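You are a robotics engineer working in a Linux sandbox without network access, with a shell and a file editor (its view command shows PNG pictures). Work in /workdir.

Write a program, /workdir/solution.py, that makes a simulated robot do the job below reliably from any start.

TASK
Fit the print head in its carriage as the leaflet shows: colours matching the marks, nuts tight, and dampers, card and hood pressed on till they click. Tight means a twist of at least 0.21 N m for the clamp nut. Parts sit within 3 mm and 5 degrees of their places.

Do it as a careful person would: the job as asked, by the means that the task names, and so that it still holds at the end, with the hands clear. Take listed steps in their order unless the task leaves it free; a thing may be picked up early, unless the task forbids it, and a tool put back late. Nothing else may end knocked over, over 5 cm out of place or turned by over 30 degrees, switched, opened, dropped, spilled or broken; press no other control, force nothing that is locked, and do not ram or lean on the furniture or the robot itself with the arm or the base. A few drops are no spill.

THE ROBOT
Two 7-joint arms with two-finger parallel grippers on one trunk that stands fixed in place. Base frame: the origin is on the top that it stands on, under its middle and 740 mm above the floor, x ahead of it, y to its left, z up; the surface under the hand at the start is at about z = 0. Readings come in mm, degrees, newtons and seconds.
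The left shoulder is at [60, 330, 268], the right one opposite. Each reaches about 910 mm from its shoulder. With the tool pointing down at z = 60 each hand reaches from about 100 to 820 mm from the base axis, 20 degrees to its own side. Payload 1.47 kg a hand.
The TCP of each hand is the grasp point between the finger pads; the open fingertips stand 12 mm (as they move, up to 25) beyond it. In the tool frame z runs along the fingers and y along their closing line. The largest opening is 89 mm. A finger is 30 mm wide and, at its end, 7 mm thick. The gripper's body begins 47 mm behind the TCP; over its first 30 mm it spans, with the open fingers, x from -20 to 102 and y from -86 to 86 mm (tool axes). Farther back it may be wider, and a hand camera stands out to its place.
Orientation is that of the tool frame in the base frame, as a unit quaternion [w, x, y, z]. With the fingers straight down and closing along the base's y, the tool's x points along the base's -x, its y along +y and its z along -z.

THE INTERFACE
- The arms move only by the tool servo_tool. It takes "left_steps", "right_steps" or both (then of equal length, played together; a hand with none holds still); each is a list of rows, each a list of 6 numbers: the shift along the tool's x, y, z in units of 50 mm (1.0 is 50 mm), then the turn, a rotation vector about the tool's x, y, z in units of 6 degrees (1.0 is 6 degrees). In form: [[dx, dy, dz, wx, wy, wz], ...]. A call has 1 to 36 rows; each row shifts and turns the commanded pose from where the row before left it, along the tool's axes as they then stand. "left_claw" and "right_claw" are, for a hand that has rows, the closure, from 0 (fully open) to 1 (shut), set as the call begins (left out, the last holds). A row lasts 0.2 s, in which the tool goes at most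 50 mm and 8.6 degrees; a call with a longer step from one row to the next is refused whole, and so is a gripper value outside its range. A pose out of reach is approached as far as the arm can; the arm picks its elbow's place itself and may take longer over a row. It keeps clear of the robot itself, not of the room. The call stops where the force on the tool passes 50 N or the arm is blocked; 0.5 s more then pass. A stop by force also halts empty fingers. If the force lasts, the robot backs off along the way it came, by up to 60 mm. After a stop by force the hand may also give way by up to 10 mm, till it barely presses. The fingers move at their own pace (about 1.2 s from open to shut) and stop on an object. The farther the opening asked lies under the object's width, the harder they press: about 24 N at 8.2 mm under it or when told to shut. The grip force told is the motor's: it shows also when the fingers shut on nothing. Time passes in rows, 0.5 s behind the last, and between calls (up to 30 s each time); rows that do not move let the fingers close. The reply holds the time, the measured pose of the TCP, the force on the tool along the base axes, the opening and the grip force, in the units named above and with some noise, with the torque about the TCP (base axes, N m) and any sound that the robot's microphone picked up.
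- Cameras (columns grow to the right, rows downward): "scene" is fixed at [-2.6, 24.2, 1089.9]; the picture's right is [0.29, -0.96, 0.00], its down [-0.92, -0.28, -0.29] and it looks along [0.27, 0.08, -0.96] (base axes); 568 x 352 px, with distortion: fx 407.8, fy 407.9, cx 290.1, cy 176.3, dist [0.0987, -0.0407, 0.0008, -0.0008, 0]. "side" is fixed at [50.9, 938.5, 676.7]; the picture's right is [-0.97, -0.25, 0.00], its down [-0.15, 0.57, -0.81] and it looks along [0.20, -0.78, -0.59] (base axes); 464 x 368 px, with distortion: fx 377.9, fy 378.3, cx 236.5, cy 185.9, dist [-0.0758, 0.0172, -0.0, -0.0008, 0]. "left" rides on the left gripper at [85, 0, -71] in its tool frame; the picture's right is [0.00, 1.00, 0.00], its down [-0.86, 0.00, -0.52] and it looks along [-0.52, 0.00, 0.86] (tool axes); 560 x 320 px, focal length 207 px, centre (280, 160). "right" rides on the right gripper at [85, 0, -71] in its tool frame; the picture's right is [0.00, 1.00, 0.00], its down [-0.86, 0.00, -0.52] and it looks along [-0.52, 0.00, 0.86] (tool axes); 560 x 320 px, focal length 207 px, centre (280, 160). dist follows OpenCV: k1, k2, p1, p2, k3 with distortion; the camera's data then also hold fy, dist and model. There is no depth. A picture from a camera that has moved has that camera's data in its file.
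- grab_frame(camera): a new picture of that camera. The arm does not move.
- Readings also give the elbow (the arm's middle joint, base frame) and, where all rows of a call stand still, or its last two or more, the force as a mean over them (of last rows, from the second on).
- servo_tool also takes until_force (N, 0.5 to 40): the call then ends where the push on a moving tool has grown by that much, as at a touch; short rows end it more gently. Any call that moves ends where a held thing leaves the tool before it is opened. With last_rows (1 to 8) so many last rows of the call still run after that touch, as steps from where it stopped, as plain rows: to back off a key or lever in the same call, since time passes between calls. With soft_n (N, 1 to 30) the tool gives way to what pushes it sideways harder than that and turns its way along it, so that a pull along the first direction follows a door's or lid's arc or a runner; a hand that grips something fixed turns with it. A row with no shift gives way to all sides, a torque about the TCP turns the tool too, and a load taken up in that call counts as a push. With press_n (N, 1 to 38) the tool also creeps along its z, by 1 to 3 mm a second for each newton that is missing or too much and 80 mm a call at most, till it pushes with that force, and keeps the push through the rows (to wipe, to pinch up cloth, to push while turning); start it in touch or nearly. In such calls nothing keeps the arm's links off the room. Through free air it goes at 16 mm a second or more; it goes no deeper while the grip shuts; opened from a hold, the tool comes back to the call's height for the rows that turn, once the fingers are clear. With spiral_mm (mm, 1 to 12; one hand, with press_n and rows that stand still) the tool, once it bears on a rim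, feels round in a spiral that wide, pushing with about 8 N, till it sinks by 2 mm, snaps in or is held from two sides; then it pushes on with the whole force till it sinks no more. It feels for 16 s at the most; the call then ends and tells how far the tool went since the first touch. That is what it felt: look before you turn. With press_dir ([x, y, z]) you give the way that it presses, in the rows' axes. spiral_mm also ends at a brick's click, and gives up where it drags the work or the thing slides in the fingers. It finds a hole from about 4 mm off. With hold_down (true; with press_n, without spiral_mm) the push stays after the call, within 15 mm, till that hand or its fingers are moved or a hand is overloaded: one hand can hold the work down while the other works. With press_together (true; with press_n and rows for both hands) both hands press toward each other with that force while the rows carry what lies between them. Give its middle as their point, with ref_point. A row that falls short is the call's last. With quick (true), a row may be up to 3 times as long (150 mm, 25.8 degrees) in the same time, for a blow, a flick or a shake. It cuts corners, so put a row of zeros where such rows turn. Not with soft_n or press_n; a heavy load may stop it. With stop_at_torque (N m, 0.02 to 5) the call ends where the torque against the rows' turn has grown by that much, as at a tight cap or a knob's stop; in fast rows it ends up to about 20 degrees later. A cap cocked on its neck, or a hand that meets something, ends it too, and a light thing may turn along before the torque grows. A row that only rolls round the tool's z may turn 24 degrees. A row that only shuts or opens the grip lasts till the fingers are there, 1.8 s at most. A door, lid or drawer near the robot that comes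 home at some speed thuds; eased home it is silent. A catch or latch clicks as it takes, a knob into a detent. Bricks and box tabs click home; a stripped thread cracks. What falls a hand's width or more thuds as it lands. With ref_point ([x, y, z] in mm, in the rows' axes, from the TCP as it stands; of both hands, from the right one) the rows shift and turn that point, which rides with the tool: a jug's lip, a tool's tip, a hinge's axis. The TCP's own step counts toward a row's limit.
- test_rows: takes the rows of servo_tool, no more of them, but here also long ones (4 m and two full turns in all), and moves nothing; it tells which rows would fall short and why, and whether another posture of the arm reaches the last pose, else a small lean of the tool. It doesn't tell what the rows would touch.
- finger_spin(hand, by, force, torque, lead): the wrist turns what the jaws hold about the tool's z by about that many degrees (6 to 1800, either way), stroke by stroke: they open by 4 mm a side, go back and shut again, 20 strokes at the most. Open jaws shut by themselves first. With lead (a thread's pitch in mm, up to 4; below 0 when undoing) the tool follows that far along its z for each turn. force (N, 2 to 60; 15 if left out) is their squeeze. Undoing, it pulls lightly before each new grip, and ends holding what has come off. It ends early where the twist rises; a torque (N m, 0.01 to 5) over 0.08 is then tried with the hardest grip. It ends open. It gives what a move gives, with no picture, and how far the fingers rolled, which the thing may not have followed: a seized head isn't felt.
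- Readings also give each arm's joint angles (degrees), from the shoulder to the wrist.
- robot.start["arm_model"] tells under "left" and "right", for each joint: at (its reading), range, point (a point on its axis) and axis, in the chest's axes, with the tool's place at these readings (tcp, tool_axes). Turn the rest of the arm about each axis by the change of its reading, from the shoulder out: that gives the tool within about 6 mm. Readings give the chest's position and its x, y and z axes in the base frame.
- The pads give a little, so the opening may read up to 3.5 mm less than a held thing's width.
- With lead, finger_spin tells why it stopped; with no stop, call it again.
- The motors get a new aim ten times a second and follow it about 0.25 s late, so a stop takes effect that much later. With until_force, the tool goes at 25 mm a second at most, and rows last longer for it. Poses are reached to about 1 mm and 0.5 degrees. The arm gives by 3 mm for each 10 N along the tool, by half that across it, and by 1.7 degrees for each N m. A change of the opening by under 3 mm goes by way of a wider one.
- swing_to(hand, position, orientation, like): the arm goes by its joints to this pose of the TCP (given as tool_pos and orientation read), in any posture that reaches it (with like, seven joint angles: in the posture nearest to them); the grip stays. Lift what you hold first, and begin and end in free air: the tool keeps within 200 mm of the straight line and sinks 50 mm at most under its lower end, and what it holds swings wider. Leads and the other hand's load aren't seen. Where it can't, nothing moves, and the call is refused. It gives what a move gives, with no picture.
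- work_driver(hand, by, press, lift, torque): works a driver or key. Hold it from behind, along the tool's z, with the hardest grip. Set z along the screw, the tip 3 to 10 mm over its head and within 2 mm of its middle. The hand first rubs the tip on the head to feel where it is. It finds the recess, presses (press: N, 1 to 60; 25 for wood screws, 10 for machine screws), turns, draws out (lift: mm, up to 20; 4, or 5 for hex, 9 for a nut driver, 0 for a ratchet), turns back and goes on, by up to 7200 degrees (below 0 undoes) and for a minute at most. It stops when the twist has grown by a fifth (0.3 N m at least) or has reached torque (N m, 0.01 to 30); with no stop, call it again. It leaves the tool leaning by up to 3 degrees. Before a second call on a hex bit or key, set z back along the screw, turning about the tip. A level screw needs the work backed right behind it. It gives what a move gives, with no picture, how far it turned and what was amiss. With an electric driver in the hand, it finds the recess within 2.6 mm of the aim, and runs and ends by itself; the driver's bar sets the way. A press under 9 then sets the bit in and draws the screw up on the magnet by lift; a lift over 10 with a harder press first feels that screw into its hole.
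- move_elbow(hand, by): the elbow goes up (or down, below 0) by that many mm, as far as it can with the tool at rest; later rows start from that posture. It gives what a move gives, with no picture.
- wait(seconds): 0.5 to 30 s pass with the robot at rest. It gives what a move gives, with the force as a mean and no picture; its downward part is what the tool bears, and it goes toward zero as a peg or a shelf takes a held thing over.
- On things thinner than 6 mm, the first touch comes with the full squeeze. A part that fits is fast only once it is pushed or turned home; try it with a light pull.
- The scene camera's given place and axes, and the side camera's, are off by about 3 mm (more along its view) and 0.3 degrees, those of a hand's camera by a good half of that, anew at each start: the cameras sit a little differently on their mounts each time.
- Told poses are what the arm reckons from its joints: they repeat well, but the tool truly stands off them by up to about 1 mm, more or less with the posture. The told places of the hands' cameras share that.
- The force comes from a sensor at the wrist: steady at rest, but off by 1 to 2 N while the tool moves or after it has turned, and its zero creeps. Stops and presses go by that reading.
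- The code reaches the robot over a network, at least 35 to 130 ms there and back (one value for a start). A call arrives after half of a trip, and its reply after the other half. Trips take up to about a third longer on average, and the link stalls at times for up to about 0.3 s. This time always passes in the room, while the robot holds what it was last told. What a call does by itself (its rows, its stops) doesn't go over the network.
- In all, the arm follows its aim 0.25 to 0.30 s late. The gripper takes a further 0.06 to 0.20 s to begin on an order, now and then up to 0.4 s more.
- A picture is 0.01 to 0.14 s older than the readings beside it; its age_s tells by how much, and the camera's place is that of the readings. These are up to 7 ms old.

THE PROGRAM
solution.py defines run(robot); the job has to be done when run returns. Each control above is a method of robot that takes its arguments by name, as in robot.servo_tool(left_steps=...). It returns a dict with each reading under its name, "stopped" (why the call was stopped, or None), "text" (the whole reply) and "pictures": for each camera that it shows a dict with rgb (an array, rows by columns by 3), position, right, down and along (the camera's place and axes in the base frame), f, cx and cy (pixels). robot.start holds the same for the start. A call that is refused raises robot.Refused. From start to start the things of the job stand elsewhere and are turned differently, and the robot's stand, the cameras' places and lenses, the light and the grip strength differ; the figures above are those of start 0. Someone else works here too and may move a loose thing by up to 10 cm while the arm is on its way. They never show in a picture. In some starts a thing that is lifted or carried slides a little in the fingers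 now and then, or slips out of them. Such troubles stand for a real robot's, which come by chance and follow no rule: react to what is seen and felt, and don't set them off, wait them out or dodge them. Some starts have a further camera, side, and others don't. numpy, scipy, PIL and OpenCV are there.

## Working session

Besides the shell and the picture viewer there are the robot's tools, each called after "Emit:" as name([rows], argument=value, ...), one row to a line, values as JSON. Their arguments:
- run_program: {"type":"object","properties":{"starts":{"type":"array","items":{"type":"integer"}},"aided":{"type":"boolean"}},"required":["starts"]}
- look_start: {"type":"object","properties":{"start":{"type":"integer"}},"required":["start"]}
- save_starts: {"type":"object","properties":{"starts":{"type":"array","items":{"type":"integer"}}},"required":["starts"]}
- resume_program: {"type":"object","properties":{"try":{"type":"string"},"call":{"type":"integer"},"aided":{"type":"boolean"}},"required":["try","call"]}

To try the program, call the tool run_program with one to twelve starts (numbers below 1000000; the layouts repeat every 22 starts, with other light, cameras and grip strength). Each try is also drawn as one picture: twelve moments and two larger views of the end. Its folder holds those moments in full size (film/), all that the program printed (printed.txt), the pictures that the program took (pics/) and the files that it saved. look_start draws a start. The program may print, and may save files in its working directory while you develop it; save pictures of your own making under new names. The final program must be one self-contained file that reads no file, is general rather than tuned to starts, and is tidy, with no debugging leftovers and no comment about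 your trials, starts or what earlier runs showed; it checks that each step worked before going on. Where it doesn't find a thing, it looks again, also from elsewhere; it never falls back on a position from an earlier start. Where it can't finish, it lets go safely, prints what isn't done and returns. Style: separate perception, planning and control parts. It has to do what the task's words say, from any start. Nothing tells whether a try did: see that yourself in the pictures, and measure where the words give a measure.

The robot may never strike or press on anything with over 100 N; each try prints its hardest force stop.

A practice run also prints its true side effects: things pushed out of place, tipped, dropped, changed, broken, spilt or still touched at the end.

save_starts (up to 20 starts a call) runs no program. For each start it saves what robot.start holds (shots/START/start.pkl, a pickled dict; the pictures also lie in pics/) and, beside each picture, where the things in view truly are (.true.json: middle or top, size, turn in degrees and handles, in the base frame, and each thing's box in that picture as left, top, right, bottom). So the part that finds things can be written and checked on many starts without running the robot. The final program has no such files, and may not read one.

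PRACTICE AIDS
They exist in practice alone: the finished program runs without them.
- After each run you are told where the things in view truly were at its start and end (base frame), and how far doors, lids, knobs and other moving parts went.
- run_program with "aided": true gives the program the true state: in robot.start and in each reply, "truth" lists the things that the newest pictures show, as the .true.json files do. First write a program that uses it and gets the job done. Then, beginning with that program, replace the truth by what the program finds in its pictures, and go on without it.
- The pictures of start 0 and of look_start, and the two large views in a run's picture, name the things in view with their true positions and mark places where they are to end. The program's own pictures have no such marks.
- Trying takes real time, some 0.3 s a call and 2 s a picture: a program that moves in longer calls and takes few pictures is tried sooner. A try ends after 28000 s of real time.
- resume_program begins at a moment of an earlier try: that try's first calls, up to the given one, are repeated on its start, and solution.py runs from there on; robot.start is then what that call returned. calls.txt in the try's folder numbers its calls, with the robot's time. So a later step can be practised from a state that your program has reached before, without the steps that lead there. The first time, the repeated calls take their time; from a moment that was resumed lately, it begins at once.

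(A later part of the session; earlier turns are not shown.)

Emit:
run_program(starts=[60006,61129,62252,63375,64498,65621,66744,67867,68990,70113,71224,72347])

```text
start 60006: the program ran to its end; ended at 1009 s after 437 calls; force stops 0; side effects: none; picture: runs/035_start60006/film.png
truly, at the start (base frame, mm): print head middle [115.0, 169.0, 17.0], turned 95.0 degrees; clamp frame middle [280.0, 484.0, 7.0], turned -113.0 degrees; clamp nut middle [461.0, -201.0, 10.0], turned -32.0 degrees; clamp nut middle [418.0, 92.0, 10.0], turned -2.0 degrees; black damper middle [296.0, -296.0, 20.0], turned 13.0 degrees; cyan damper middle [219.0, 298.0, 20.0], turned 141.0 degrees; magenta damper middle [112.0, -156.0, 20.0], turned 104.0 degrees; yellow damper middle [453.0, 45.0, 20.0], turned 161.0 degrees; white damper middle [180.0, 102.0, 20.0], turned -157.0 degrees; driver card middle [246.0, -114.0, 23.0], turned 95.0 degrees; damper hood middle [398.0, 486.0, 19.0], turned -94.0 degrees; print head leaflet middle [586.0, 150.0, 133.0], turned -90.0 degrees; peg board middle [315.0, -105.0, 8.0], turned -90.0 degrees
truly, at the end (base frame, mm): print head middle [290.0, 170.0, 33.0], turned -90.0 degrees; clamp frame middle [290.0, 170.0, 47.0], turned 90.0 degrees; clamp nut middle [290.0, 85.0, 58.0], turned -13.0 degrees; clamp nut middle [290.0, 255.0, 58.0], turned 74.0 degrees; black damper middle [290.0, 214.0, 60.0], turned 90.0 degrees; cyan damper middle [290.0, 192.0, 60.0], turned 89.0 degrees; magenta damper middle [290.0, 170.0, 60.0], turned 90.0 degrees; yellow damper middle [290.0, 148.0, 60.0], turned -91.0 degrees; white damper middle [290.0, 126.0, 60.0], turned -90.0 degrees; driver card middle [348.0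, 170.0, 40.0], turned 90.0 degrees; damper hood middle [290.0, 170.0, 67.0], turned -90.0 degrees
Trying again: a swing was stopped: stopped (left hand): the held thing left the tool; the commanded pose is now the measured one.
All parts are fitted.

start 61129: the program ran to its end; ended at 1099 s after 487 calls; force stops 0; side effects: none; picture: runs/035_start61129/film.png
truly, at the start (base frame, mm): print head middle [239.0, 389.0, 17.0], turned -78.0 degrees; clamp frame middle [604.0, 436.0, 7.0], turned 50.0 degrees; clamp nut middle [493.0, 183.0, 10.0], turned 107.0 degrees; clamp nut middle [176.0, 284.0, 10.0], turned -112.0 degrees; black damper middle [315.0, -4.0, 20.0], turned 153.0 degrees; cyan damper middle [313.0, 290.0, 9.0], turned 135.0 degrees; magenta damper middle [130.0, 194.0, 20.0], turned 126.0 degrees; yellow damper middle [273.0, 52.0, 10.0], turned 45.0 degrees; white damper middle [282.0, -69.0, 20.0], turned -131.0 degrees; driver card middle [41.0, 119.0, 23.0], turned 27.0 degrees; damper hood middle [422.0, 510.0, 19.0], turned -137.0 degrees; print head leaflet middle [544.0, -9.0, 133.0], turned -138.0 degrees; peg board middle [148.0, -14.0, 8.0], turned -135.0 degrees
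truly, at the end (base frame, mm): print head middle [325.0, 198.0, 33.0], turned -135.0 degrees; clamp frame middle [326.0, 198.0, 47.0], turned 45.0 degrees; clamp nut middle [385.0, 258.0, 58.0], turned 118.0 degrees; clamp nut middle [265.0, 138.0, 58.0], turned -89.0 degrees; black damper middle [356.0, 229.0, 60.0], turned -135.0 degrees; cyan damper middle [341.0, 214.0, 60.0], turned -135.0 degrees; magenta damper middle [325.0, 198.0, 60.0], turned -135.0 degrees; yellow damper middle [309.0, 183.0, 60.0], turned 45.0 degrees; white damper middle [294.0, 167.0, 60.0], turned -135.0 degrees; driver card middle [366.0, 157.0, 39.0], turned 45.0 degrees; damper hood middle [326.0, 198.0, 67.0], turned -135.0 degrees; print head leaflet middle [544.0, -9.0, 133.0], turned -138.0 degrees; peg board middle [148.0, -14.0, 8.0], turned -135.0 degrees
Trying again: the head is not where it was.
All parts are fitted.

start 62252: the program ran to its end; ended at 1291 s after 588 calls; force stops 0; side effects: none; picture: runs/035_start62252/film.png
truly, at the start (base frame, mm): print head middle [469.0, 483.0, 17.0], turned 70.0 degrees; clamp frame middle [312.0, 428.0, 7.0], turned -64.0 degrees; clamp nut middle [183.0, -92.0, 10.0], turned -1.0 degrees; clamp nut middle [112.0, 240.0, 10.0], turned -117.0 degrees; black damper middle [315.0, 11.0, 20.0], turned -80.0 degrees; cyan damper middle [170.0, 145.0, 20.0], turned -178.0 degrees; magenta damper middle [105.0, 103.0, 20.0], turned 145.0 degrees; yellow damper middle [115.0, 45.0, 20.0], turned -48.0 degrees; white damper middle [184.0, 251.0, 20.0], turned 40.0 degrees; driver card middle [247.0, 257.0, 23.0], turned -166.0 degrees; damper hood middle [637.0, 280.0, 19.0], turned 128.0 degrees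; print head leaflet middle [497.0, -66.0, 133.0], turned -139.0 degrees; peg board middle [148.0, -14.0, 8.0], turned -135.0 degrees
truly, at the end (base frame, mm): print head middle [325.0, 198.0, 33.0], turned -135.0 degrees; clamp frame middle [326.0, 197.0, 47.0], turned -135.0 degrees; clamp nut middle [265.0, 138.0, 58.0], turned -1.0 degrees; clamp nut middle [385.0, 258.0, 58.0], turned 151.0 degrees; black damper middle [356.0, 229.0, 60.0], turned -135.0 degrees; cyan damper middle [340.0, 213.0, 60.0], turned -135.0 degrees; magenta damper middle [325.0, 198.0, 60.0], turned -135.0 degrees; yellow damper middle [309.0, 182.0, 60.0], turned 47.0 degrees; white damper middle [294.0, 167.0, 60.0], turned 44.0 degrees; driver card middle [366.0, 157.0, 39.0], turned -135.0 degrees; damper hood middle [326.0, 197.0, 67.0], turned 45.0 degrees; print head leaflet middle [497.0, -66.0, 133.0], turned -139.0 degrees; peg board middle [148.0, -14.0, 8.0], turned -135.0 degrees
Trying again: the head has left the fingers.
Trying again: there is no free way.
Trying again: the white is out of reach that way.
Trying again: the white is out of reach that way.
All parts are fitted.

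start 63375: the program ran to its end; ended at 1172 s after 508 calls; force stops 0; side effects: none; picture: runs/035_start63375/film.png
truly, at the start (base frame, mm): print head middle [335.0, 423.0, 17.0], turned -108.0 degrees; clamp frame middle [484.0, 374.0, 7.0], turned -115.0 degrees; clamp nut middle [469.0, 108.0, 10.0], turned 150.0 degrees; clamp nut middle [176.0, 327.0, 10.0], turned -106.0 degrees; black damper middle [393.0, 59.0, 20.0], turned -116.0 degrees; cyan damper middle [292.0, -39.0, 20.0], turned 173.0 degrees; magenta damper middle [180.0, 113.0, 20.0], turned -18.0 degrees; yellow damper middle [242.0, 255.0, 20.0], turned -118.0 degrees; white damper middle [15.0, -117.0, 20.0], turned -151.0 degrees; driver card middle [48.0, -193.0, 23.0], turned -168.0 degrees; damper hood middle [689.0, 193.0, 19.0], turned -155.0 degrees; print head leaflet middle [510.0, -60.0, 133.0], turned -137.0 degrees
truly, at the end (base frame, mm): print head middle [325.0, 198.0, 33.0], turned -135.0 degrees; clamp frame middle [326.0, 198.0, 47.0], turned -135.0 degrees; clamp nut middle [265.0, 138.0, 58.0], turned 51.0 degrees; clamp nut middle [385.0, 258.0, 58.0], turned -178.0 degrees; black damper middle [356.0, 229.0, 60.0], turned -134.0 degrees; cyan damper middle [341.0, 213.0, 60.0], turned -135.0 degrees; magenta damper middle [325.0, 198.0, 60.0], turned 45.0 degrees; yellow damper middle [310.0, 182.0, 60.0], turned -135.0 degrees; white damper middle [294.0, 166.0, 60.0], turned -135.0 degrees; driver card middle [366.0, 157.0, 40.0], turned -135.0 degrees; damper hood middle [326.0, 198.0, 67.0], turned -135.0 degrees; print head leaflet middle [510.0, -60.0, 133.0], turned -137.0 degrees; peg board middle [148.0, -14.0, 8.0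], turned -135.0 degrees
Trying again: the white is crooked in the fingers.
All parts are fitted.

start 64498: the program ran to its end; ended at 996 s after 424 calls; force stops 0; side effects: none; picture: runs/035_start64498/film.png
truly, at the start (base frame, mm): print head middle [233.0, 499.0, 17.0], turned 10.0 degrees; clamp frame middle [392.0, 467.0, 7.0], turned -120.0 degrees; clamp nut middle [236.0, -6.0, 10.0], turned -4.0 degrees; clamp nut middle [148.0, 141.0, 10.0], turned 166.0 degrees; black damper middle [315.0, 89.0, 24.0], turned -162.0 degrees; cyan damper middle [166.0, 90.0, 20.0], turned 95.0 degrees; magenta damper middle [459.0, 50.0, 20.0], turned 97.0 degrees; yellow damper middle [275.0, 200.0, 23.0], turned 80.0 degrees; white damper middle [467.0, 140.0, 20.0], turned 69.0 degrees; driver card middle [460.0, -85.0, 23.0], turned -179.0 degrees; damper hood middle [599.0, 421.0, 19.0], turned 94.0 degrees; print head leaflet middle [622.0, 86.0, 133.0], turned -94.0 degrees; peg board middle [365.0, -55.0, 8.0], turned -90.0 degrees
truly, at the end (base frame, mm): print head middle [340.0, 220.0, 33.0], turned -90.0 degrees; clamp frame middle [340.0, 220.0, 47.0], turned -90.0 degrees; clamp nut middle [340.0, 135.0, 58.0], turned -44.0 degrees; clamp nut middle [340.0, 305.0, 58.0], turned 98.0 degrees; black damper middle [340.0, 264.0, 60.0], turned -90.0 degrees; cyan damper middle [340.0, 242.0, 60.0], turned 90.0 degrees; magenta damper middle [340.0, 220.0, 60.0], turned 90.0 degrees; yellow damper middle [340.0, 198.0, 60.0], turned 90.0 degrees; white damper middle [340.0, 176.0, 60.0], turned 90.0 degrees; driver card middle [398.0, 220.0, 40.0], turned 89.0 degrees; damper hood middle [340.0, 220.0, 67.0],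 turned 90.0 degrees; peg board middle [365.0, -55.0, 8.0], turned -90.0 degrees
Trying again: a swing was stopped: stopped (left hand): the held thing left the tool; the commanded pose is now the measured one.
All parts are fitted.

start 65621: the program ran to its end; ended at 937 s after 381 calls; force stops 0; side effects: none; picture: runs/035_start65621/film.png
truly, at the start (base frame, mm): print head middle [332.0, 413.0, 17.0], turned -125.0 degrees; clamp frame middle [515.0, 365.0, 7.0], turned -139.0 degrees; clamp nut middle [178.0, -154.0, 10.0], turned -133.0 degrees; clamp nut middle [238.0, -76.0, 10.0], turned -138.0 degrees; black damper middle [170.0, 271.0, 20.0], turned 159.0 degrees; cyan damper middle [504.0, 188.0, 20.0], turned -58.0 degrees; magenta damper middle [189.0, 44.0, 30.0], turned 171.0 degrees; yellow damper middle [306.0, 305.0, 20.0], turned 125.0 degrees; white damper middle [468.0, 164.0, 20.0], turned -149.0 degrees; driver card middle [31.0, 140.0, 23.0], turned -105.0 degrees; damper hood middle [610.0, 246.0, 19.0], turned 112.0 degrees; print head leaflet middle [503.0, -45.0, 133.0], turned -130.0 degrees; peg board middle [115.0, -31.0, 8.0], turned -129.0 degrees
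truly, at the end (base frame, mm): print head middle [325.0, 198.0, 33.0], turned -135.0 degrees; clamp frame middle [326.0, 198.0, 47.0], turned -135.0 degrees; clamp nut middle [265.0, 138.0, 58.0], turned -171.0 degrees; clamp nut middle [385.0, 258.0, 58.0], turned -170.0 degrees; black damper middle [356.0, 229.0, 60.0], turned -135.0 degrees; cyan damper middle [341.0, 214.0, 60.0], turned -135.0 degrees; magenta damper middle [325.0, 198.0, 60.0], turned -135.0 degrees; yellow damper middle [310.0, 183.0, 60.0], turned 45.0 degrees; white damper middle [294.0, 167.0, 60.0], turned -135.0 degrees; driver card middle [366.0, 157.0, 40.0], turned -135.0 degrees; damper hood middle [326.0, 198.0, 67.0], turned 45.0 degrees; print head leaflet middle [503.0, -45.0, 133.0], turned -130.0 degrees; peg board middle [115.0, -31.0, 8.0], turned -129.0 degrees
All parts are fitted.

start 66744: the program ran to its end; ended at 909 s after 413 calls; force stops 0; side effects: none; picture: runs/035_start66744/film.png
truly, at the start (base frame, mm): print head middle [269.0, 456.0, 17.0], turned 22.0 degrees; clamp frame middle [424.0, 201.0, 7.0], turned -108.0 degrees; clamp nut middle [279.0, 364.0, 10.0], turned -9.0 degrees; clamp nut middle [405.0, 15.0, 10.0], turned -143.0 degrees; black damper middle [493.0, -139.0, 20.0], turned -170.0 degrees; cyan damper middle [196.0, 256.0, 20.0], turned -114.0 degrees; magenta damper middle [461.0, -292.0, 20.0], turned -142.0 degrees; yellow damper middle [357.0, -303.0, 20.0], turned 3.0 degrees; white damper middle [176.0, 82.0, 20.0], turned 58.0 degrees; driver card middle [211.0, -288.0, 23.0], turned -78.0 degrees; damper hood middle [475.0, 437.0, 19.0], turned 171.0 degrees; print head leaflet middle [606.0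, 115.0, 133.0], turned -91.0 degrees; peg board middle [315.0, -105.0, 8.0], turned -90.0 degrees
truly, at the end (base frame, mm): print head middle [290.0, 170.0, 33.0], turned -90.0 degrees; clamp frame middle [291.0, 170.0, 47.0], turned -90.0 degrees; clamp nut middle [290.0, 255.0, 58.0], turned -39.0 degrees; clamp nut middle [290.0, 85.0, 58.0], turned 161.0 degrees; black damper middle [290.0, 214.0, 60.0], turned -90.0 degrees; cyan damper middle [290.0, 192.0, 60.0], turned -90.0 degrees; magenta damper middle [290.0, 170.0, 60.0], turned -90.0 degrees; yellow damper middle [290.0, 148.0, 60.0], turned 90.0 degrees; white damper middle [290.0, 126.0, 60.0], turned 89.0 degrees; driver card middle [348.0, 170.0, 40.0], turned -90.0 degrees; damper hood middle [291.0, 170.0, 67.0], turned 90.0 degrees; peg board middle [315.0, -105.0, 8.0], turned -90.0 degrees
Trying again: the yellow has left the fingers.
All parts are fitted.

start 67867: the program ran to its end; ended at 955 s after 399 calls; force stops 0; side effects: none; picture: runs/035_start67867/film.png
truly, at the start (base frame, mm): print head middle [294.0, 433.0, 17.0], turned -73.0 degrees; clamp frame middle [578.0, 390.0, 7.0], turned 18.0 degrees; clamp nut middle [106.0, 220.0, 10.0], turned -20.0 degrees; clamp nut middle [227.0, 306.0, 10.0], turned 5.0 degrees; black damper middle [270.0, -59.0, 20.0], turned 12.0 degrees; cyan damper middle [303.0, 19.0, 20.0], turned -53.0 degrees; magenta damper middle [147.0, -95.0, 20.0], turned -70.0 degrees; yellow damper middle [409.0, 97.0, 20.0], turned -61.0 degrees; white damper middle [181.0, 161.0, 20.0], turned -41.0 degrees; driver card middle [193.0, -125.0, 23.0], turned 39.0 degrees; damper hood middle [679.0, 170.0, 19.0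], turned -8.0 degrees; print head leaflet middle [469.0, -74.0, 133.0], turned -135.0 degrees; peg board middle [148.0, -14.0, 8.0], turned -135.0 degrees
truly, at the end (base frame, mm): print head middle [325.0, 198.0, 33.0], turned -135.0 degrees; clamp frame middle [325.0, 198.0, 47.0], turned 45.0 degrees; clamp nut middle [385.0, 258.0, 58.0], turned -25.0 degrees; clamp nut middle [265.0, 138.0, 58.0], turned 24.0 degrees; black damper middle [356.0, 229.0, 60.0], turned 45.0 degrees; cyan damper middle [340.0, 214.0, 60.0], turned -135.0 degrees; magenta damper middle [325.0, 198.0, 60.0], turned 45.0 degrees; yellow damper middle [309.0, 182.0, 60.0], turned -135.0 degrees; white damper middle [293.0, 167.0, 60.0], turned -135.0 degrees; driver card middle [366.0, 157.0, 39.0], turned 45.0 degrees; damper hood middle [325.0, 198.0, 67.0], turned 45.0 degrees; print head leaflet middle [469.0, -74.0, 133.0], turned -135.0 degrees; peg board middle [148.0, -14.0, 8.0], turned -135.0 degrees
All parts are fitted.

start 68990: the program ran to its end; ended at 1007 s after 410 calls; force stops 0; side effects: none; picture: runs/035_start68990/film.png
truly, at the start (base frame, mm): print head middle [98.0, -199.0, 17.0], turned 106.0 degrees; clamp frame middle [191.0, 168.0, 7.0], turned 116.0 degrees; clamp nut middle [351.0, -300.0, 10.0], turned -21.0 degrees; clamp nut middle [587.0, -504.0, 10.0], turned 117.0 degrees; black damper middle [529.0, -123.0, 20.0], turned 153.0 degrees; cyan damper middle [271.0, -222.0, 20.0], turned -18.0 degrees; magenta damper middle [459.0, -100.0, 20.0], turned 92.0 degrees; yellow damper middle [765.0, -304.0, 20.0], turned -70.0 degrees; white damper middle [585.0, -222.0, 20.0], turned 166.0 degrees; driver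 card middle [299.0, -400.0, 23.0], turned -50.0 degrees; damper hood middle [169.0, -69.0, 19.0], turned 7.0 degrees; print head leaflet middle [592.0, 57.0, 133.0], turned -44.0 degrees; peg board middle [580.0, -346.0, 8.0], turned -45.0 degrees
truly, at the end (base frame, mm): print head middle [368.0, -170.0, 33.0], turned -45.0 degrees; clamp frame middle [369.0, -170.0, 47.0], turned 135.0 degrees; clamp nut middle [308.0, -109.0, 58.0], turned -6.0 degrees; clamp nut middle [428.0, -230.0, 58.0], turned 130.0 degrees; black damper middle [337.0, -139.0, 60.0], turned -45.0 degrees; cyan damper middle [352.0, -154.0, 60.0], turned -45.0 degrees; magenta damper middle [368.0, -170.0, 60.0], turned 135.0 degrees; yellow damper middle [384.0, -185.0, 60.0], turned 134.0 degrees; white damper middle [399.0, -201.0, 60.0], turned 135.0 degrees; driver card middle [409.0, -128.0, 39.0], turned -45.0 degrees; damper hood middle [369.0, -170.0, 67.0], turned -45.0 degrees
Trying again: the fingers missed the nut 1.
All parts are fitted.

start 70113: the program ran to its end; ended at 928 s after 394 calls; force stops 0; side effects: none; picture: runs/035_start70113/film.png
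truly, at the start (base frame, mm): print head middle [180.0, -84.0, 17.0], turned 107.0 degrees; clamp frame middle [138.0, 136.0, 7.0], turned 1.0 degrees; clamp nut middle [553.0, -164.0, 10.0], turned -125.0 degrees; clamp nut middle [434.0, -425.0, 10.0], turned 108.0 degrees; black damper middle [273.0, -333.0, 20.0], turned -7.0 degrees; cyan damper middle [631.0, -283.0, 20.0], turned 168.0 degrees; magenta damper middle [650.0, -320.0, 20.0], turned 143.0 degrees; yellow damper middle [486.0, -114.0, 20.0], turned -130.0 degrees; white damper middle [610.0, -482.0, 20.0], turned 8.0 degrees; driver card middle [511.0, -371.0, 23.0], turned 132.0 degrees; damper hood middle [247.0, -254.0, 19.0], turned 33.0 degrees; print head leaflet middle [649.0, -61.0, 133.0], turned -42.0 degrees; peg board middle [580.0, -346.0, 8.0], turned -45.0 degrees
truly, at the end (base frame, mm): print head middle [368.0, -169.0, 33.0], turned -45.0 degrees; clamp frame middle [368.0, -170.0, 47.0], turned -45.0 degrees; clamp nut middle [308.0, -109.0, 58.0], turned -115.0 degrees; clamp nut middle [428.0, -230.0, 58.0], turned 140.0 degrees; black damper middle [336.0, -138.0, 60.0], turned -45.0 degrees; cyan damper middle [352.0, -154.0, 60.0], turned -45.0 degrees; magenta damper middle [368.0, -169.0, 60.0], turned 135.0 degrees; yellow damper middle [383.0, -185.0, 60.0], turned -45.0 degrees; white damper middle [399.0, -200.0, 60.0], turned 135.0 degrees; driver card middle [409.0, -128.0, 40.0], turned 135.0 degrees; damper hood middle [368.0, -170.0, 67.0], turned -45.0 degrees
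Trying again: the fingers missed the nut 1.
All parts are fitted.

start 71224: the program ran to its end; ended at 910 s after 413 calls; force stops 0; side effects: none; picture: runs/035_start71224/film.png
truly, at the start (base frame, mm): print head middle [195.0, 382.0, 17.0], turned -154.0 degrees; clamp frame middle [352.0, 478.0, 7.0], turned -84.0 degrees; clamp nut middle [504.0, -84.0, 10.0], turned 121.0 degrees; clamp nut middle [184.0, 218.0, 10.0], turned -91.0 degrees; black damper middle [152.0, 89.0, 20.0], turned -50.0 degrees; cyan damper middle [136.0, 164.0, 20.0], turned 143.0 degrees; magenta damper middle [162.0, -128.0, 20.0], turned 32.0 degrees; yellow damper middle [463.0, 94.0, 20.0], turned -18.0 degrees; white damper middle [483.0, 249.0, 20.0], turned 100.0 degrees; driver card middle [476.0, -163.0, 23.0], turned -47.0 degrees; damper hood middle [517.0, 518.0, 19.0], turned -140.0 degrees; print head leaflet middle [658.0, 101.0, 133.0], turned -92.0 degrees; peg board middle [365.0, -55.0, 8.0], turned -90.0 degrees
truly, at the end (base frame, mm): print head middle [340.0, 220.0, 33.0], turned -90.0 degrees; clamp frame middle [340.0, 220.0, 47.0], turned -90.0 degrees; clamp nut middle [340.0, 135.0, 58.0], turned 14.0 degrees; clamp nut middle [340.0, 305.0, 58.0], turned -128.0 degrees; black damper middle [340.0, 264.0, 60.0], turned -90.0 degrees; cyan damper middle [340.0, 242.0, 60.0], turned 90.0 degrees; magenta damper middle [340.0, 220.0, 60.0], turned -90.0 degrees; yellow damper middle [340.0, 198.0, 60.0], turned 91.0 degrees; white damper middle [340.0, 176.0, 60.0], turned 89.0 degrees; driver card middle [398.0, 220.0, 40.0], turned -90.0 degrees; damper hood middle [340.0, 220.0, 67.0], turned 90.0 degrees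; peg board middle [365.0, -55.0, 8.0], turned -90.0 degrees
Trying again: the head is crooked in the fingers.
All parts are fitted.

start 72347: the program ran to its end; ended at 958 s after 407 calls; force stops 0; side effects: none; picture: runs/035_start72347/film.png
truly, at the start (base frame, mm): print head middle [365.0, 289.0, 17.0], turned -12.0 degrees; clamp frame middle [173.0, 217.0, 7.0], turned 93.0 degrees; clamp nut middle [405.0, 17.0, 10.0], turned 127.0 degrees; clamp nut middle [379.0, -33.0, 10.0], turned -135.0 degrees; black damper middle [217.0, -117.0, 20.0], turned 40.0 degrees; cyan damper middle [169.0, 25.0, 20.0], turned -126.0 degrees; magenta damper middle [351.0, -82.0, 20.0], turned 154.0 degrees; yellow damper middle [95.0, 123.0, 20.0], turned -23.0 degrees; white damper middle [108.0, -2.0, 20.0], turned -142.0 degrees; driver card middle [-53.0, -118.0, 23.0], turned 116.0 degrees; damper hood middle [556.0, 198.0, 19.0], turned 61.0 degrees; print head leaflet middle [502.0, -133.0, 133.0], turned -139.0 degrees; peg board middle [148.0, -85.0, 8.0], turned -135.0 degrees
truly, at the end (base frame, mm): print head middle [325.0, 128.0, 33.0], turned -135.0 degrees; clamp frame middle [325.0, 128.0, 47.0], turned 45.0 degrees; clamp nut middle [385.0, 187.0, 58.0], turned 145.0 degrees; clamp nut middle [265.0, 67.0, 58.0], turned -153.0 degrees; black damper middle [356.0, 159.0, 60.0], turned 45.0 degrees; cyan damper middle [341.0, 143.0, 60.0], turned -135.0 degrees; magenta damper middle [325.0, 128.0, 60.0], turned -136.0 degrees; yellow damper middle [310.0, 112.0, 60.0], turned 45.0 degrees; white damper middle [294.0, 97.0, 60.0], turned -135.0 degrees; driver card middle [366.0, 87.0, 39.0], turned -135.0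 degrees; damper hood middle [325.0, 128.0, 67.0], turned 45.0 degrees; print head leaflet middle [502.0, -133.0, 133.0], turned -139.0 degrees; peg board middle [148.0, -85.0, 8.0], turned -135.0 degrees
All parts are fitted.
```

Emit:
run_program(starts=[77000,78123,79246,80369,81492,82615,83738,84861,85984,87107])

```text
start 77000: the program ran to its end; ended at 1105 s after 451 calls; force stops 0; side effects: none; picture: runs/036_start77000/film.png
truly, at the start (base frame, mm): print head middle [212.0, 418.0, 17.0], turned 77.0 degrees; clamp frame middle [463.0, 281.0, 7.0], turned -81.0 degrees; clamp nut middle [197.0, 96.0, 10.0], turned -7.0 degrees; clamp nut middle [454.0, -87.0, 10.0], turned 122.0 degrees; black damper middle [252.0, 146.0, 20.0], turned -139.0 degrees; cyan damper middle [498.0, -191.0, 20.0], turned -12.0 degrees; magenta damper middle [444.0, 65.0, 20.0], turned -96.0 degrees; yellow damper middle [147.0, 260.0, 20.0], turned -108.0 degrees; white damper middle [434.0, -251.0, 20.0], turned 48.0 degrees; driver card middle [470.0, -19.0, 23.0], turned 8.0 degrees; damper hood middle [389.0, 517.0, 19.0], turned 92.0 degrees; print head leaflet middle [642.0, 111.0, 133.0], turned -93.0 degrees; peg board middle [365.0, -55.0, 8.0], turned -90.0 degrees
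truly, at the end (base frame, mm): print head middle [340.0, 220.0, 33.0], turned -90.0 degrees; clamp frame middle [339.0, 220.0, 47.0], turned -90.0 degrees; clamp nut middle [340.0, 305.0, 58.0], turned 48.0 degrees; clamp nut middle [340.0, 135.0, 58.0], turned 139.0 degrees; black damper middle [340.0, 264.0, 60.0], turned -90.0 degrees; cyan damper middle [340.0, 242.0, 60.0], turned 90.0 degrees; magenta damper middle [340.0, 220.0, 60.0], turned -90.0 degrees; yellow damper middle [340.0, 198.0, 60.0], turned -89.0 degrees; white damper middle [340.0, 176.0, 60.0], turned 90.0 degrees; driver card middle [398.0, 220.0, 40.0], turned -90.0 degrees; damper hood middle [339.0, 220.0, 67.0], turned 90.0 degrees; peg board middle [365.0, -55.0, 8.0], turned -90.0 degrees
Trying again: the fingers missed the nut 1.
Trying again: the white is crooked in the fingers.
All parts are fitted.

start 78123: the program ran to its end; ended at 951 s after 411 calls; force stops 0; side effects: none; picture: runs/036_start78123/film.png
truly, at the start (base frame, mm): print head middle [134.0, -159.0, 17.0], turned -104.0 degrees; clamp frame middle [173.0, 62.0, 7.0], turned -143.0 degrees; clamp nut middle [684.0, -495.0, 10.0], turned 96.0 degrees; clamp nut middle [271.0, -216.0, 10.0], turned 125.0 degrees; black damper middle [461.0, -93.0, 20.0], turned 167.0 degrees; cyan damper middle [419.0, -409.0, 20.0], turned -72.0 degrees; magenta damper middle [533.0, -419.0, 7.0], turned 32.0 degrees; yellow damper middle [568.0, -183.0, 20.0], turned -150.0 degrees; white damper middle [606.0, -290.0, 20.0], turned 41.0 degrees; driver card middle [570.0, -505.0, 23.0], turned -32.0 degrees; damper hood middle [250.0, -19.0, 19.0], turned -155.0 degrees; peg board middle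 [571.0, -363.0, 8.0], turned -48.0 degrees; print head leaflet middle [633.0, -16.0, 133.0], turned -42.0 degrees
truly, at the end (base frame, mm): print head middle [368.0, -169.0, 33.0], turned -45.0 degrees; clamp frame middle [368.0, -170.0, 47.0], turned 135.0 degrees; clamp nut middle [428.0, -230.0, 58.0], turned 60.0 degrees; clamp nut middle [308.0, -109.0, 58.0], turned 124.0 degrees; black damper middle [337.0, -138.0, 60.0], turned -45.0 degrees; cyan damper middle [352.0, -154.0, 60.0], turned -45.0 degrees; magenta damper middle [368.0, -169.0, 60.0], turned 135.0 degrees; yellow damper middle [384.0, -185.0, 60.0], turned -45.0 degrees; white damper middle [399.0, -200.0, 60.0], turned 135.0 degrees; driver card middle [409.0, -128.0, 40.0], turned -45.0 degrees; damper hood middle [368.0, -170.0, 67.0], turned 135.0 degrees
All parts are fitted.

start 79246: the program ran to its end; ended at 1035 s after 450 calls; force stops 0; side effects: none; picture: runs/036_start79246/film.png
truly, at the start (base frame, mm): print head middle [132.0, -135.0, 17.0], turned 57.0 degrees; clamp frame middle [181.0, 143.0, 7.0], turned -112.0 degrees; clamp nut middle [763.0, -354.0, 10.0], turned 156.0 degrees; clamp nut middle [323.0, -286.0, 10.0], turned -114.0 degrees; black damper middle [515.0, -286.0, 20.0], turned 136.0 degrees; cyan damper middle [471.0, -111.0, 20.0], turned 38.0 degrees; magenta damper middle [540.0, -310.0, 7.0], turned 46.0 degrees; yellow damper middle [563.0, -295.0, 20.0], turned 46.0 degrees; white damper middle [576.0, -387.0, 15.0], turned 117.0 degrees; driver card middle [549.0, -171.0, 23.0], turned 38.0 degrees; damper hood middle [350.0, 93.0, 19.0], turned -143.0 degrees; print head leaflet middle [658.0, -22.0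, 133.0], turned -44.0 degrees; peg board middle [530.0, -429.0, 8.0], turned -63.0 degrees
truly, at the end (base frame, mm): print head middle [368.0, -170.0, 33.0], turned -45.0 degrees; clamp frame middle [368.0, -170.0, 47.0], turned -45.0 degrees; clamp nut middle [428.0, -230.0, 58.0], turned -153.0 degrees; clamp nut middle [308.0, -110.0, 58.0], turned -116.0 degrees; black damper middle [337.0, -139.0, 60.0], turned 135.0 degrees; cyan damper middle [353.0, -154.0, 60.0], turned 135.0 degrees; magenta damper middle [368.0, -170.0, 60.0], turned -45.0 degrees; yellow damper middle [384.0, -186.0, 60.0], turned 135.0 degrees; white damper middle [399.0, -201.0, 60.0], turned -45.0 degrees; driver card middle [409.0, -128.0, 40.0], turned -45.0 degrees; damper hood middle [368.0, -170.0, 67.0], turned 135.0 degrees
All parts are fitted.

start 80369: the program ran to its end; ended at 950 s after 411 calls; force stops 0; side effects: none; picture: runs/036_start80369/film.png
truly, at the start (base frame, mm): print head middle [269.0, 504.0, 17.0], turned 62.0 degrees; clamp frame middle [194.0, 291.0, 7.0], turned 61.0 degrees; clamp nut middle [473.0, 272.0, 10.0], turned 31.0 degrees; clamp nut middle [164.0, 93.0, 10.0], turned -79.0 degrees; black damper middle [227.0, 63.0, 20.0], turned -134.0 degrees; cyan damper middle [489.0, 193.0, 20.0], turned 12.0 degrees; magenta damper middle [248.0, 141.0, 20.0], turned 14.0 degrees; yellow damper middle [283.0, 45.0, 20.0], turned -72.0 degrees; white damper middle [456.0, 39.0, 20.0], turned -102.0 degrees; driver card middle [271.0, -212.0, 23.0], turned 51.0 degrees; damper hood middle [498.0, 420.0, 19.0], turned 123.0 degrees; peg board middle [365.0, -55.0, 8.0], turned -90.0 degrees; print head leaflet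 middle [636.0, 121.0, 133.0], turned -91.0 degrees
truly, at the end (base frame, mm): print head middle [340.0, 220.0, 33.0], turned -90.0 degrees; clamp frame middle [340.0, 220.0, 47.0], turned 90.0 degrees; clamp nut middle [340.0, 305.0, 58.0], turned 79.0 degrees; clamp nut middle [340.0, 135.0, 58.0], turned -115.0 degrees; black damper middle [340.0, 264.0, 60.0], turned -90.0 degrees; cyan damper middle [340.0, 242.0, 60.0], turned 90.0 degrees; magenta damper middle [340.0, 220.0, 60.0], turned 90.0 degrees; yellow damper middle [340.0, 198.0, 60.0], turned -90.0 degrees; white damper middle [340.0, 176.0, 60.0], turned -90.0 degrees; driver card middle [398.0, 220.0, 40.0], turned 90.0 degrees; damper hood middle [340.0, 220.0, 67.0], turned 90.0 degrees; peg board middle [365.0, -55.0, 8.0], turned -90.0 degrees
Trying again: the magenta has left the fingers.
All parts are fitted.

start 81492: the program ran to its end; ended at 933 s after 402 calls; force stops 0; side effects: none; picture: runs/036_start81492/film.png
truly, at the start (base frame, mm): print head middle [193.0, 406.0, 17.0], turned 148.0 degrees; clamp frame middle [338.0, 469.0, 7.0], turned -108.0 degrees; clamp nut middle [277.0, -181.0, 10.0], turned -139.0 degrees; clamp nut middle [439.0, 0.0, 10.0], turned -19.0 degrees; black damper middle [382.0, 80.0, 20.0], turned 71.0 degrees; cyan damper middle [179.0, 175.0, 20.0], turned -84.0 degrees; magenta damper middle [194.0, 35.0, 20.0], turned 75.0 degrees; yellow damper middle [469.0, 202.0, 20.0], turned 124.0 degrees; white damper middle [469.0, 63.0, 20.0], turned 169.0 degrees; driver card middle [480.0, -78.0, 23.0], turned -115.0 degrees; damper hood middle [542.0, 428.0, 19.0], turned -169.0 degrees; peg board middle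 [365.0, -55.0, 8.0], turned -90.0 degrees; print head leaflet middle [629.0, 53.0, 133.0], turned -91.0 degrees
truly, at the end (base frame, mm): print head middle [340.0, 220.0, 33.0], turned -90.0 degrees; clamp frame middle [340.0, 220.0, 47.0], turned -90.0 degrees; clamp nut middle [340.0, 135.0, 58.0], turned -177.0 degrees; clamp nut middle [340.0, 305.0, 58.0], turned -43.0 degrees; black damper middle [340.0, 264.0, 60.0], turned 91.0 degrees; cyan damper middle [340.0, 242.0, 60.0], turned -90.0 degrees; magenta damper middle [340.0, 220.0, 60.0], turned 90.0 degrees; yellow damper middle [340.0, 198.0, 60.0], turned 90.0 degrees; white damper middle [340.0, 176.0, 60.0], turned -90.0 degrees; driver card middle [398.0, 220.0, 40.0], turned -90.0 degrees; damper hood middle [340.0, 220.0, 67.0], turned 90.0 degrees; peg board middle [365.0, -55.0, 8.0], turned -90.0 degrees
All parts are fitted.

start 82615: the program ran to its end; ended at 1047 s after 458 calls; force stops 0; side effects: none; picture: runs/036_start82615/film.png
truly, at the start (base frame, mm): print head middle [107.0, -50.0, 17.0], turned 54.0 degrees; clamp frame middle [251.0, 42.0, 7.0], turned -56.0 degrees; clamp nut middle [296.0, -321.0, 10.0], turned 135.0 degrees; clamp nut middle [605.0, -229.0, 10.0], turned 102.0 degrees; black damper middle [353.0, -294.0, 20.0], turned 46.0 degrees; cyan damper middle [516.0, -164.0, 20.0], turned 62.0 degrees; magenta damper middle [710.0, -301.0, 20.0], turned 30.0 degrees; yellow damper middle [570.0, -177.0, 20.0], turned 170.0 degrees; white damper middle [365.0, -418.0, 20.0], turned 138.0 degrees; driver card middle [272.0, -257.0, 23.0], turned -115.0 degrees; damper hood middle [183.0, -236.0, 19.0], turned -151.0 degrees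; print head leaflet middle [676.0, -56.0, 133.0], turned -45.0 degrees; peg board middle [580.0, -346.0, 8.0], turned -45.0 degrees
truly, at the end (base frame, mm): print head middle [368.0, -170.0, 33.0], turned -45.0 degrees; clamp frame middle [367.0, -169.0, 47.0], turned -45.0 degrees; clamp nut middle [428.0, -230.0, 58.0], turned 124.0 degrees; clamp nut middle [308.0, -109.0, 58.0], turned 114.0 degrees; black damper middle [337.0, -138.0, 60.0], turned 135.0 degrees; cyan damper middle [353.0, -154.0, 60.0], turned 135.0 degrees; magenta damper middle [368.0, -170.0, 60.0], turned 135.0 degrees; yellow damper middle [384.0, -185.0, 60.0], turned 135.0 degrees; white damper middle [400.0, -201.0, 60.0], turned 134.0 degrees; driver card middle [409.0, -129.0, 39.0], turned -44.0 degrees; damper hood middle [367.0, -169.0, 67.0], turned 135.0 degrees
Trying again: a swing was stopped: stopped (right hand): the held thing left the tool; the commanded pose is now the measured one.
All parts are fitted.

start 83738: the program ran to its end; ended at 955 s after 413 calls; force stops 0; side effects: none; picture: runs/036_start83738/film.png
truly, at the start (base frame, mm): print head middle [282.0, 357.0, 17.0], turned 53.0 degrees; clamp frame middle [543.0, 387.0, 7.0], turned -130.0 degrees; clamp nut middle [396.0, 105.0, 10.0], turned 93.0 degrees; clamp nut middle [137.0, 212.0, 10.0], turned 69.0 degrees; black damper middle [270.0, -150.0, 20.0], turned -123.0 degrees; cyan damper middle [183.0, -83.0, 20.0], turned -96.0 degrees; magenta damper middle [59.0, -149.0, 20.0], turned -61.0 degrees; yellow damper middle [211.0, 284.0, 20.0], turned 14.0 degrees; white damper middle [328.0, 20.0, 20.0], turned 154.0 degrees; driver card middle [258.0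, -20.0, 23.0], turned -152.0 degrees; damper hood middle [653.0, 318.0, 19.0], turned 53.0 degrees; print head leaflet middle [521.0, 13.0, 133.0], turned -131.0 degrees; peg board middle [148.0, -14.0, 8.0], turned -135.0 degrees
truly, at the end (base frame, mm): print head middle [326.0, 198.0, 33.0], turned -135.0 degrees; clamp frame middle [325.0, 197.0, 47.0], turned -135.0 degrees; clamp nut middle [385.0, 258.0, 58.0], turned 0.0 degrees; clamp nut middle [265.0, 138.0, 58.0], turned 23.0 degrees; black damper middle [357.0, 230.0, 60.0], turned -135.0 degrees; cyan damper middle [341.0, 214.0, 60.0], turned -135.0 degrees; magenta damper middle [326.0, 198.0, 60.0], turned 46.0 degrees; yellow damper middle [310.0, 183.0, 60.0], turned 45.0 degrees; white damper middle [294.0, 167.0, 60.0], turned -134.0 degrees; driver card middle [366.0, 157.0, 40.0], turned -135.0 degrees; damper hood middle [325.0, 197.0, 67.0], turned 45.0 degrees; peg board middle [148.0, -14.0, 8.0], turned -135.0 degrees; print head leaflet middle [521.0, 13.0, 133.0], turned -131.0 degrees
Trying again: the frame is not where it was.
All parts are fitted.

start 84861: the program ran to its end; ended at 1028 s after 467 calls; force stops 0; side effects: none; picture: runs/036_start84861/film.png
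truly, at the start (base frame, mm): print head middle [220.0, 384.0, 17.0], turned 53.0 degrees; clamp frame middle [255.0, 622.0, 7.0], turned 112.0 degrees; clamp nut middle [213.0, 247.0, 10.0], turned 111.0 degrees; clamp nut middle [233.0, 193.0, 10.0], turned 25.0 degrees; black damper middle [230.0, 60.0, 20.0], turned 167.0 degrees; cyan damper middle [454.0, 378.0, 20.0], turned 116.0 degrees; magenta damper middle [511.0, -211.0, 20.0], turned 97.0 degrees; yellow damper middle [453.0, 95.0, 7.0], turned 161.0 degrees; white damper middle [485.0, 75.0, 20.0], turned -103.0 degrees; driver card middle [181.0, 100.0, 23.0], turned -128.0 degrees; damper hood middle [468.0, 481.0, 19.0], turned -60.0 degrees; print head leaflet middle [638.0, 96.0, 133.0], turned -86.0 degrees; peg board middle [365.0, -55.0, 8.0], turned -90.0 degrees
truly, at the end (base frame, mm): print head middle [340.0, 220.0, 33.0], turned -90.0 degrees; clamp frame middle [340.0, 219.0, 47.0], turned 90.0 degrees; clamp nut middle [340.0, 305.0, 58.0], turned 106.0 degrees; clamp nut middle [340.0, 135.0, 58.0], turned -18.0 degrees; black damper middle [340.0, 264.0, 60.0], turned 90.0 degrees; cyan damper middle [340.0, 242.0, 60.0], turned 90.0 degrees; magenta damper middle [340.0, 220.0, 60.0], turned 90.0 degrees; yellow damper middle [341.0, 198.0, 60.0], turned -90.0 degrees; white damper middle [341.0, 176.0, 60.0], turned -90.0 degrees; driver card middle [398.0, 220.0, 40.0], turned -90.0 degrees; damper hood middle [340.0, 219.0, 67.0], turned -90.0 degrees; peg board middle [365.0, -55.0, 8.0], turned -90.0 degrees
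Trying again: the white is crooked in the fingers.
All parts are fitted.

start 85984: the simulator could not run this start; take another

start 87107: the program ran to its end; ended at 930 s after 376 calls; force stops 0; side effects: none; picture: runs/036_start87107/film.png
truly, at the start (base frame, mm): print head middle [156.0, 207.0, 17.0], turned 114.0 degrees; clamp frame middle [269.0, 473.0, 7.0], turned -17.0 degrees; clamp nut middle [443.0, 6.0, 10.0], turned 33.0 degrees; clamp nut middle [250.0, 184.0, 10.0], turned 99.0 degrees; black damper middle [241.0, 92.0, 20.0], turned -57.0 degrees; cyan damper middle [450.0, 313.0, 20.0], turned -160.0 degrees; magenta damper middle [445.0, -107.0, 20.0], turned 69.0 degrees; yellow damper middle [182.0, 25.0, 20.0], turned 55.0 degrees; white damper middle [491.0, 242.0, 20.0], turned 105.0 degrees; driver card middle [505.0, -171.0, 23.0], turned 68.0 degrees; damper hood middle [512.0, 459.0, 19.0], turned -23.0 degrees; print head leaflet middle [638.0, 70.0, 133.0], turned -89.0 degrees; peg board middle [365.0, -55.0, 8.0], turned -90.0 degrees
truly, at the end (base frame, mm): print head middle [340.0, 220.0, 33.0], turned -90.0 degrees; clamp frame middle [341.0, 219.0, 47.0], turned -90.0 degrees; clamp nut middle [340.0, 305.0, 58.0], turned 69.0 degrees; clamp nut middle [340.0, 135.0, 58.0], turned 99.0 degrees; black damper middle [340.0, 264.0, 60.0], turned -90.0 degrees; cyan damper middle [340.0, 242.0, 60.0], turned -90.0 degrees; magenta damper middle [340.0, 220.0, 60.0], turned 91.0 degrees; yellow damper middle [340.0, 198.0, 60.0], turned -90.0 degrees; white damper middle [340.0, 176.0, 60.0], turned 90.0 degrees; driver card middle [398.0, 220.0, 39.0], turned 90.0 degrees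; damper hood middle [341.0, 219.0, 67.0], turned -90.0 degrees; peg board middle [365.0, -55.0, 8.0], turned -90.0 degrees
All parts are fitted.
```

```bash
cd /workdir && md5sum solution.py dev/final_035.py && cat runs/03[56]_*/printed.txt | sed 's/(left hand)\|(right hand)//' | cut -c1-70 | sort | uniq -c | sort -rn
```

```text
99408cae8eed29c9d134bbc5d637398a  solution.py
99408cae8eed29c9d134bbc5d637398a  dev/final_035.py
     21 All parts are fitted.
      3 Trying again: the white is crooked in the fingers.
      3 Trying again: the fingers missed the nut 1.
      3 Trying again: a swing was stopped: stopped : the held thing left the t
      2 Trying again: the white is out of reach that way.
      1 Trying again: there is no free way.
      1 Trying again: the yellow has left the fingers.
      1 Trying again: the magenta has left the fingers.
      1 Trying again: the head is not where it was.
      1 Trying again: the head is crooked in the fingers.
      1 Trying again: the head has left the fingers.
      1 Trying again: the frame is not where it was.
```

View /workdir/runs/036_start87107/film.png

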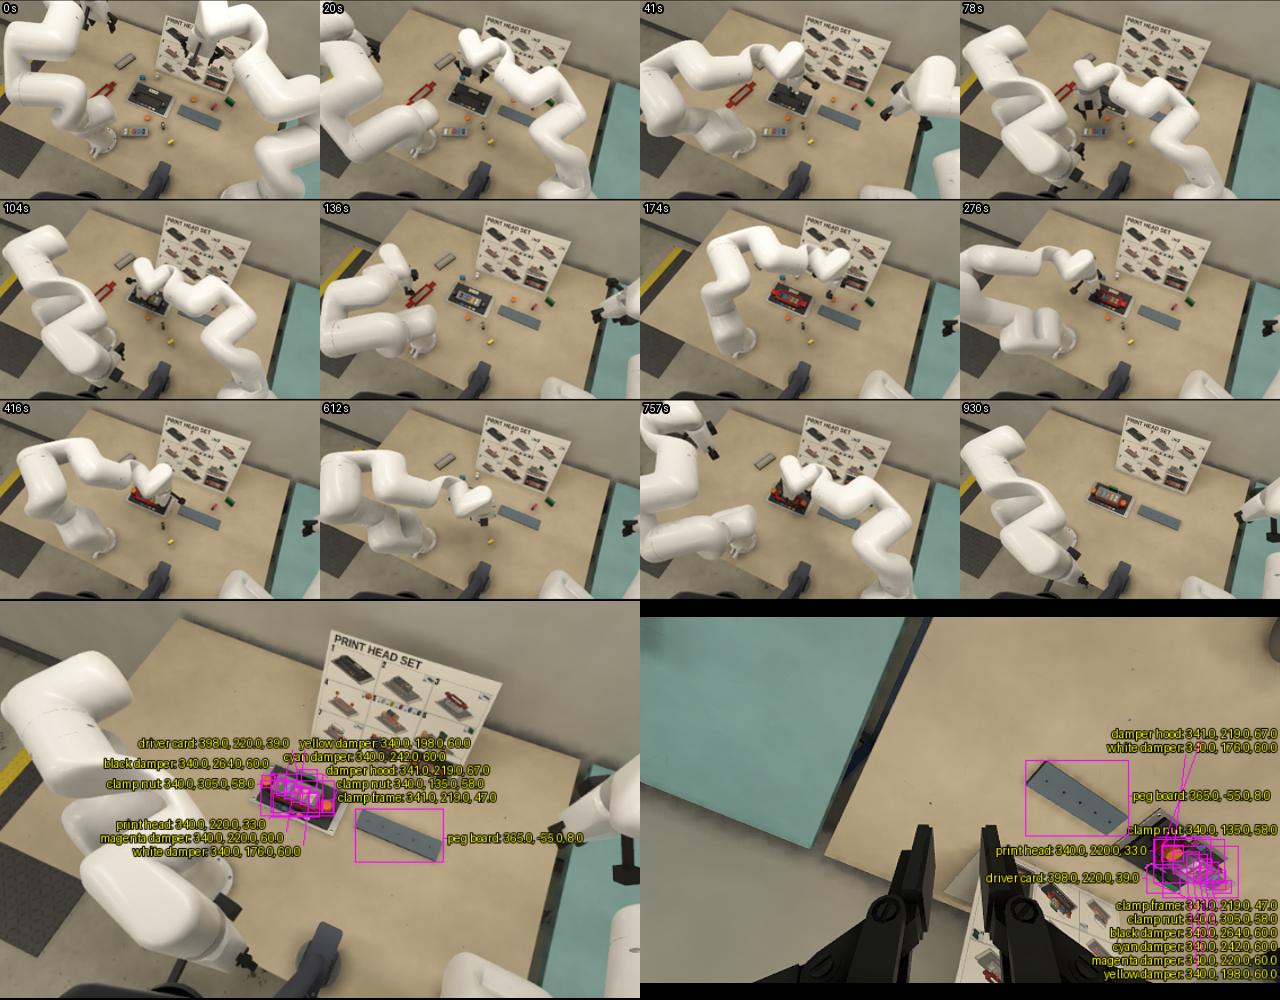

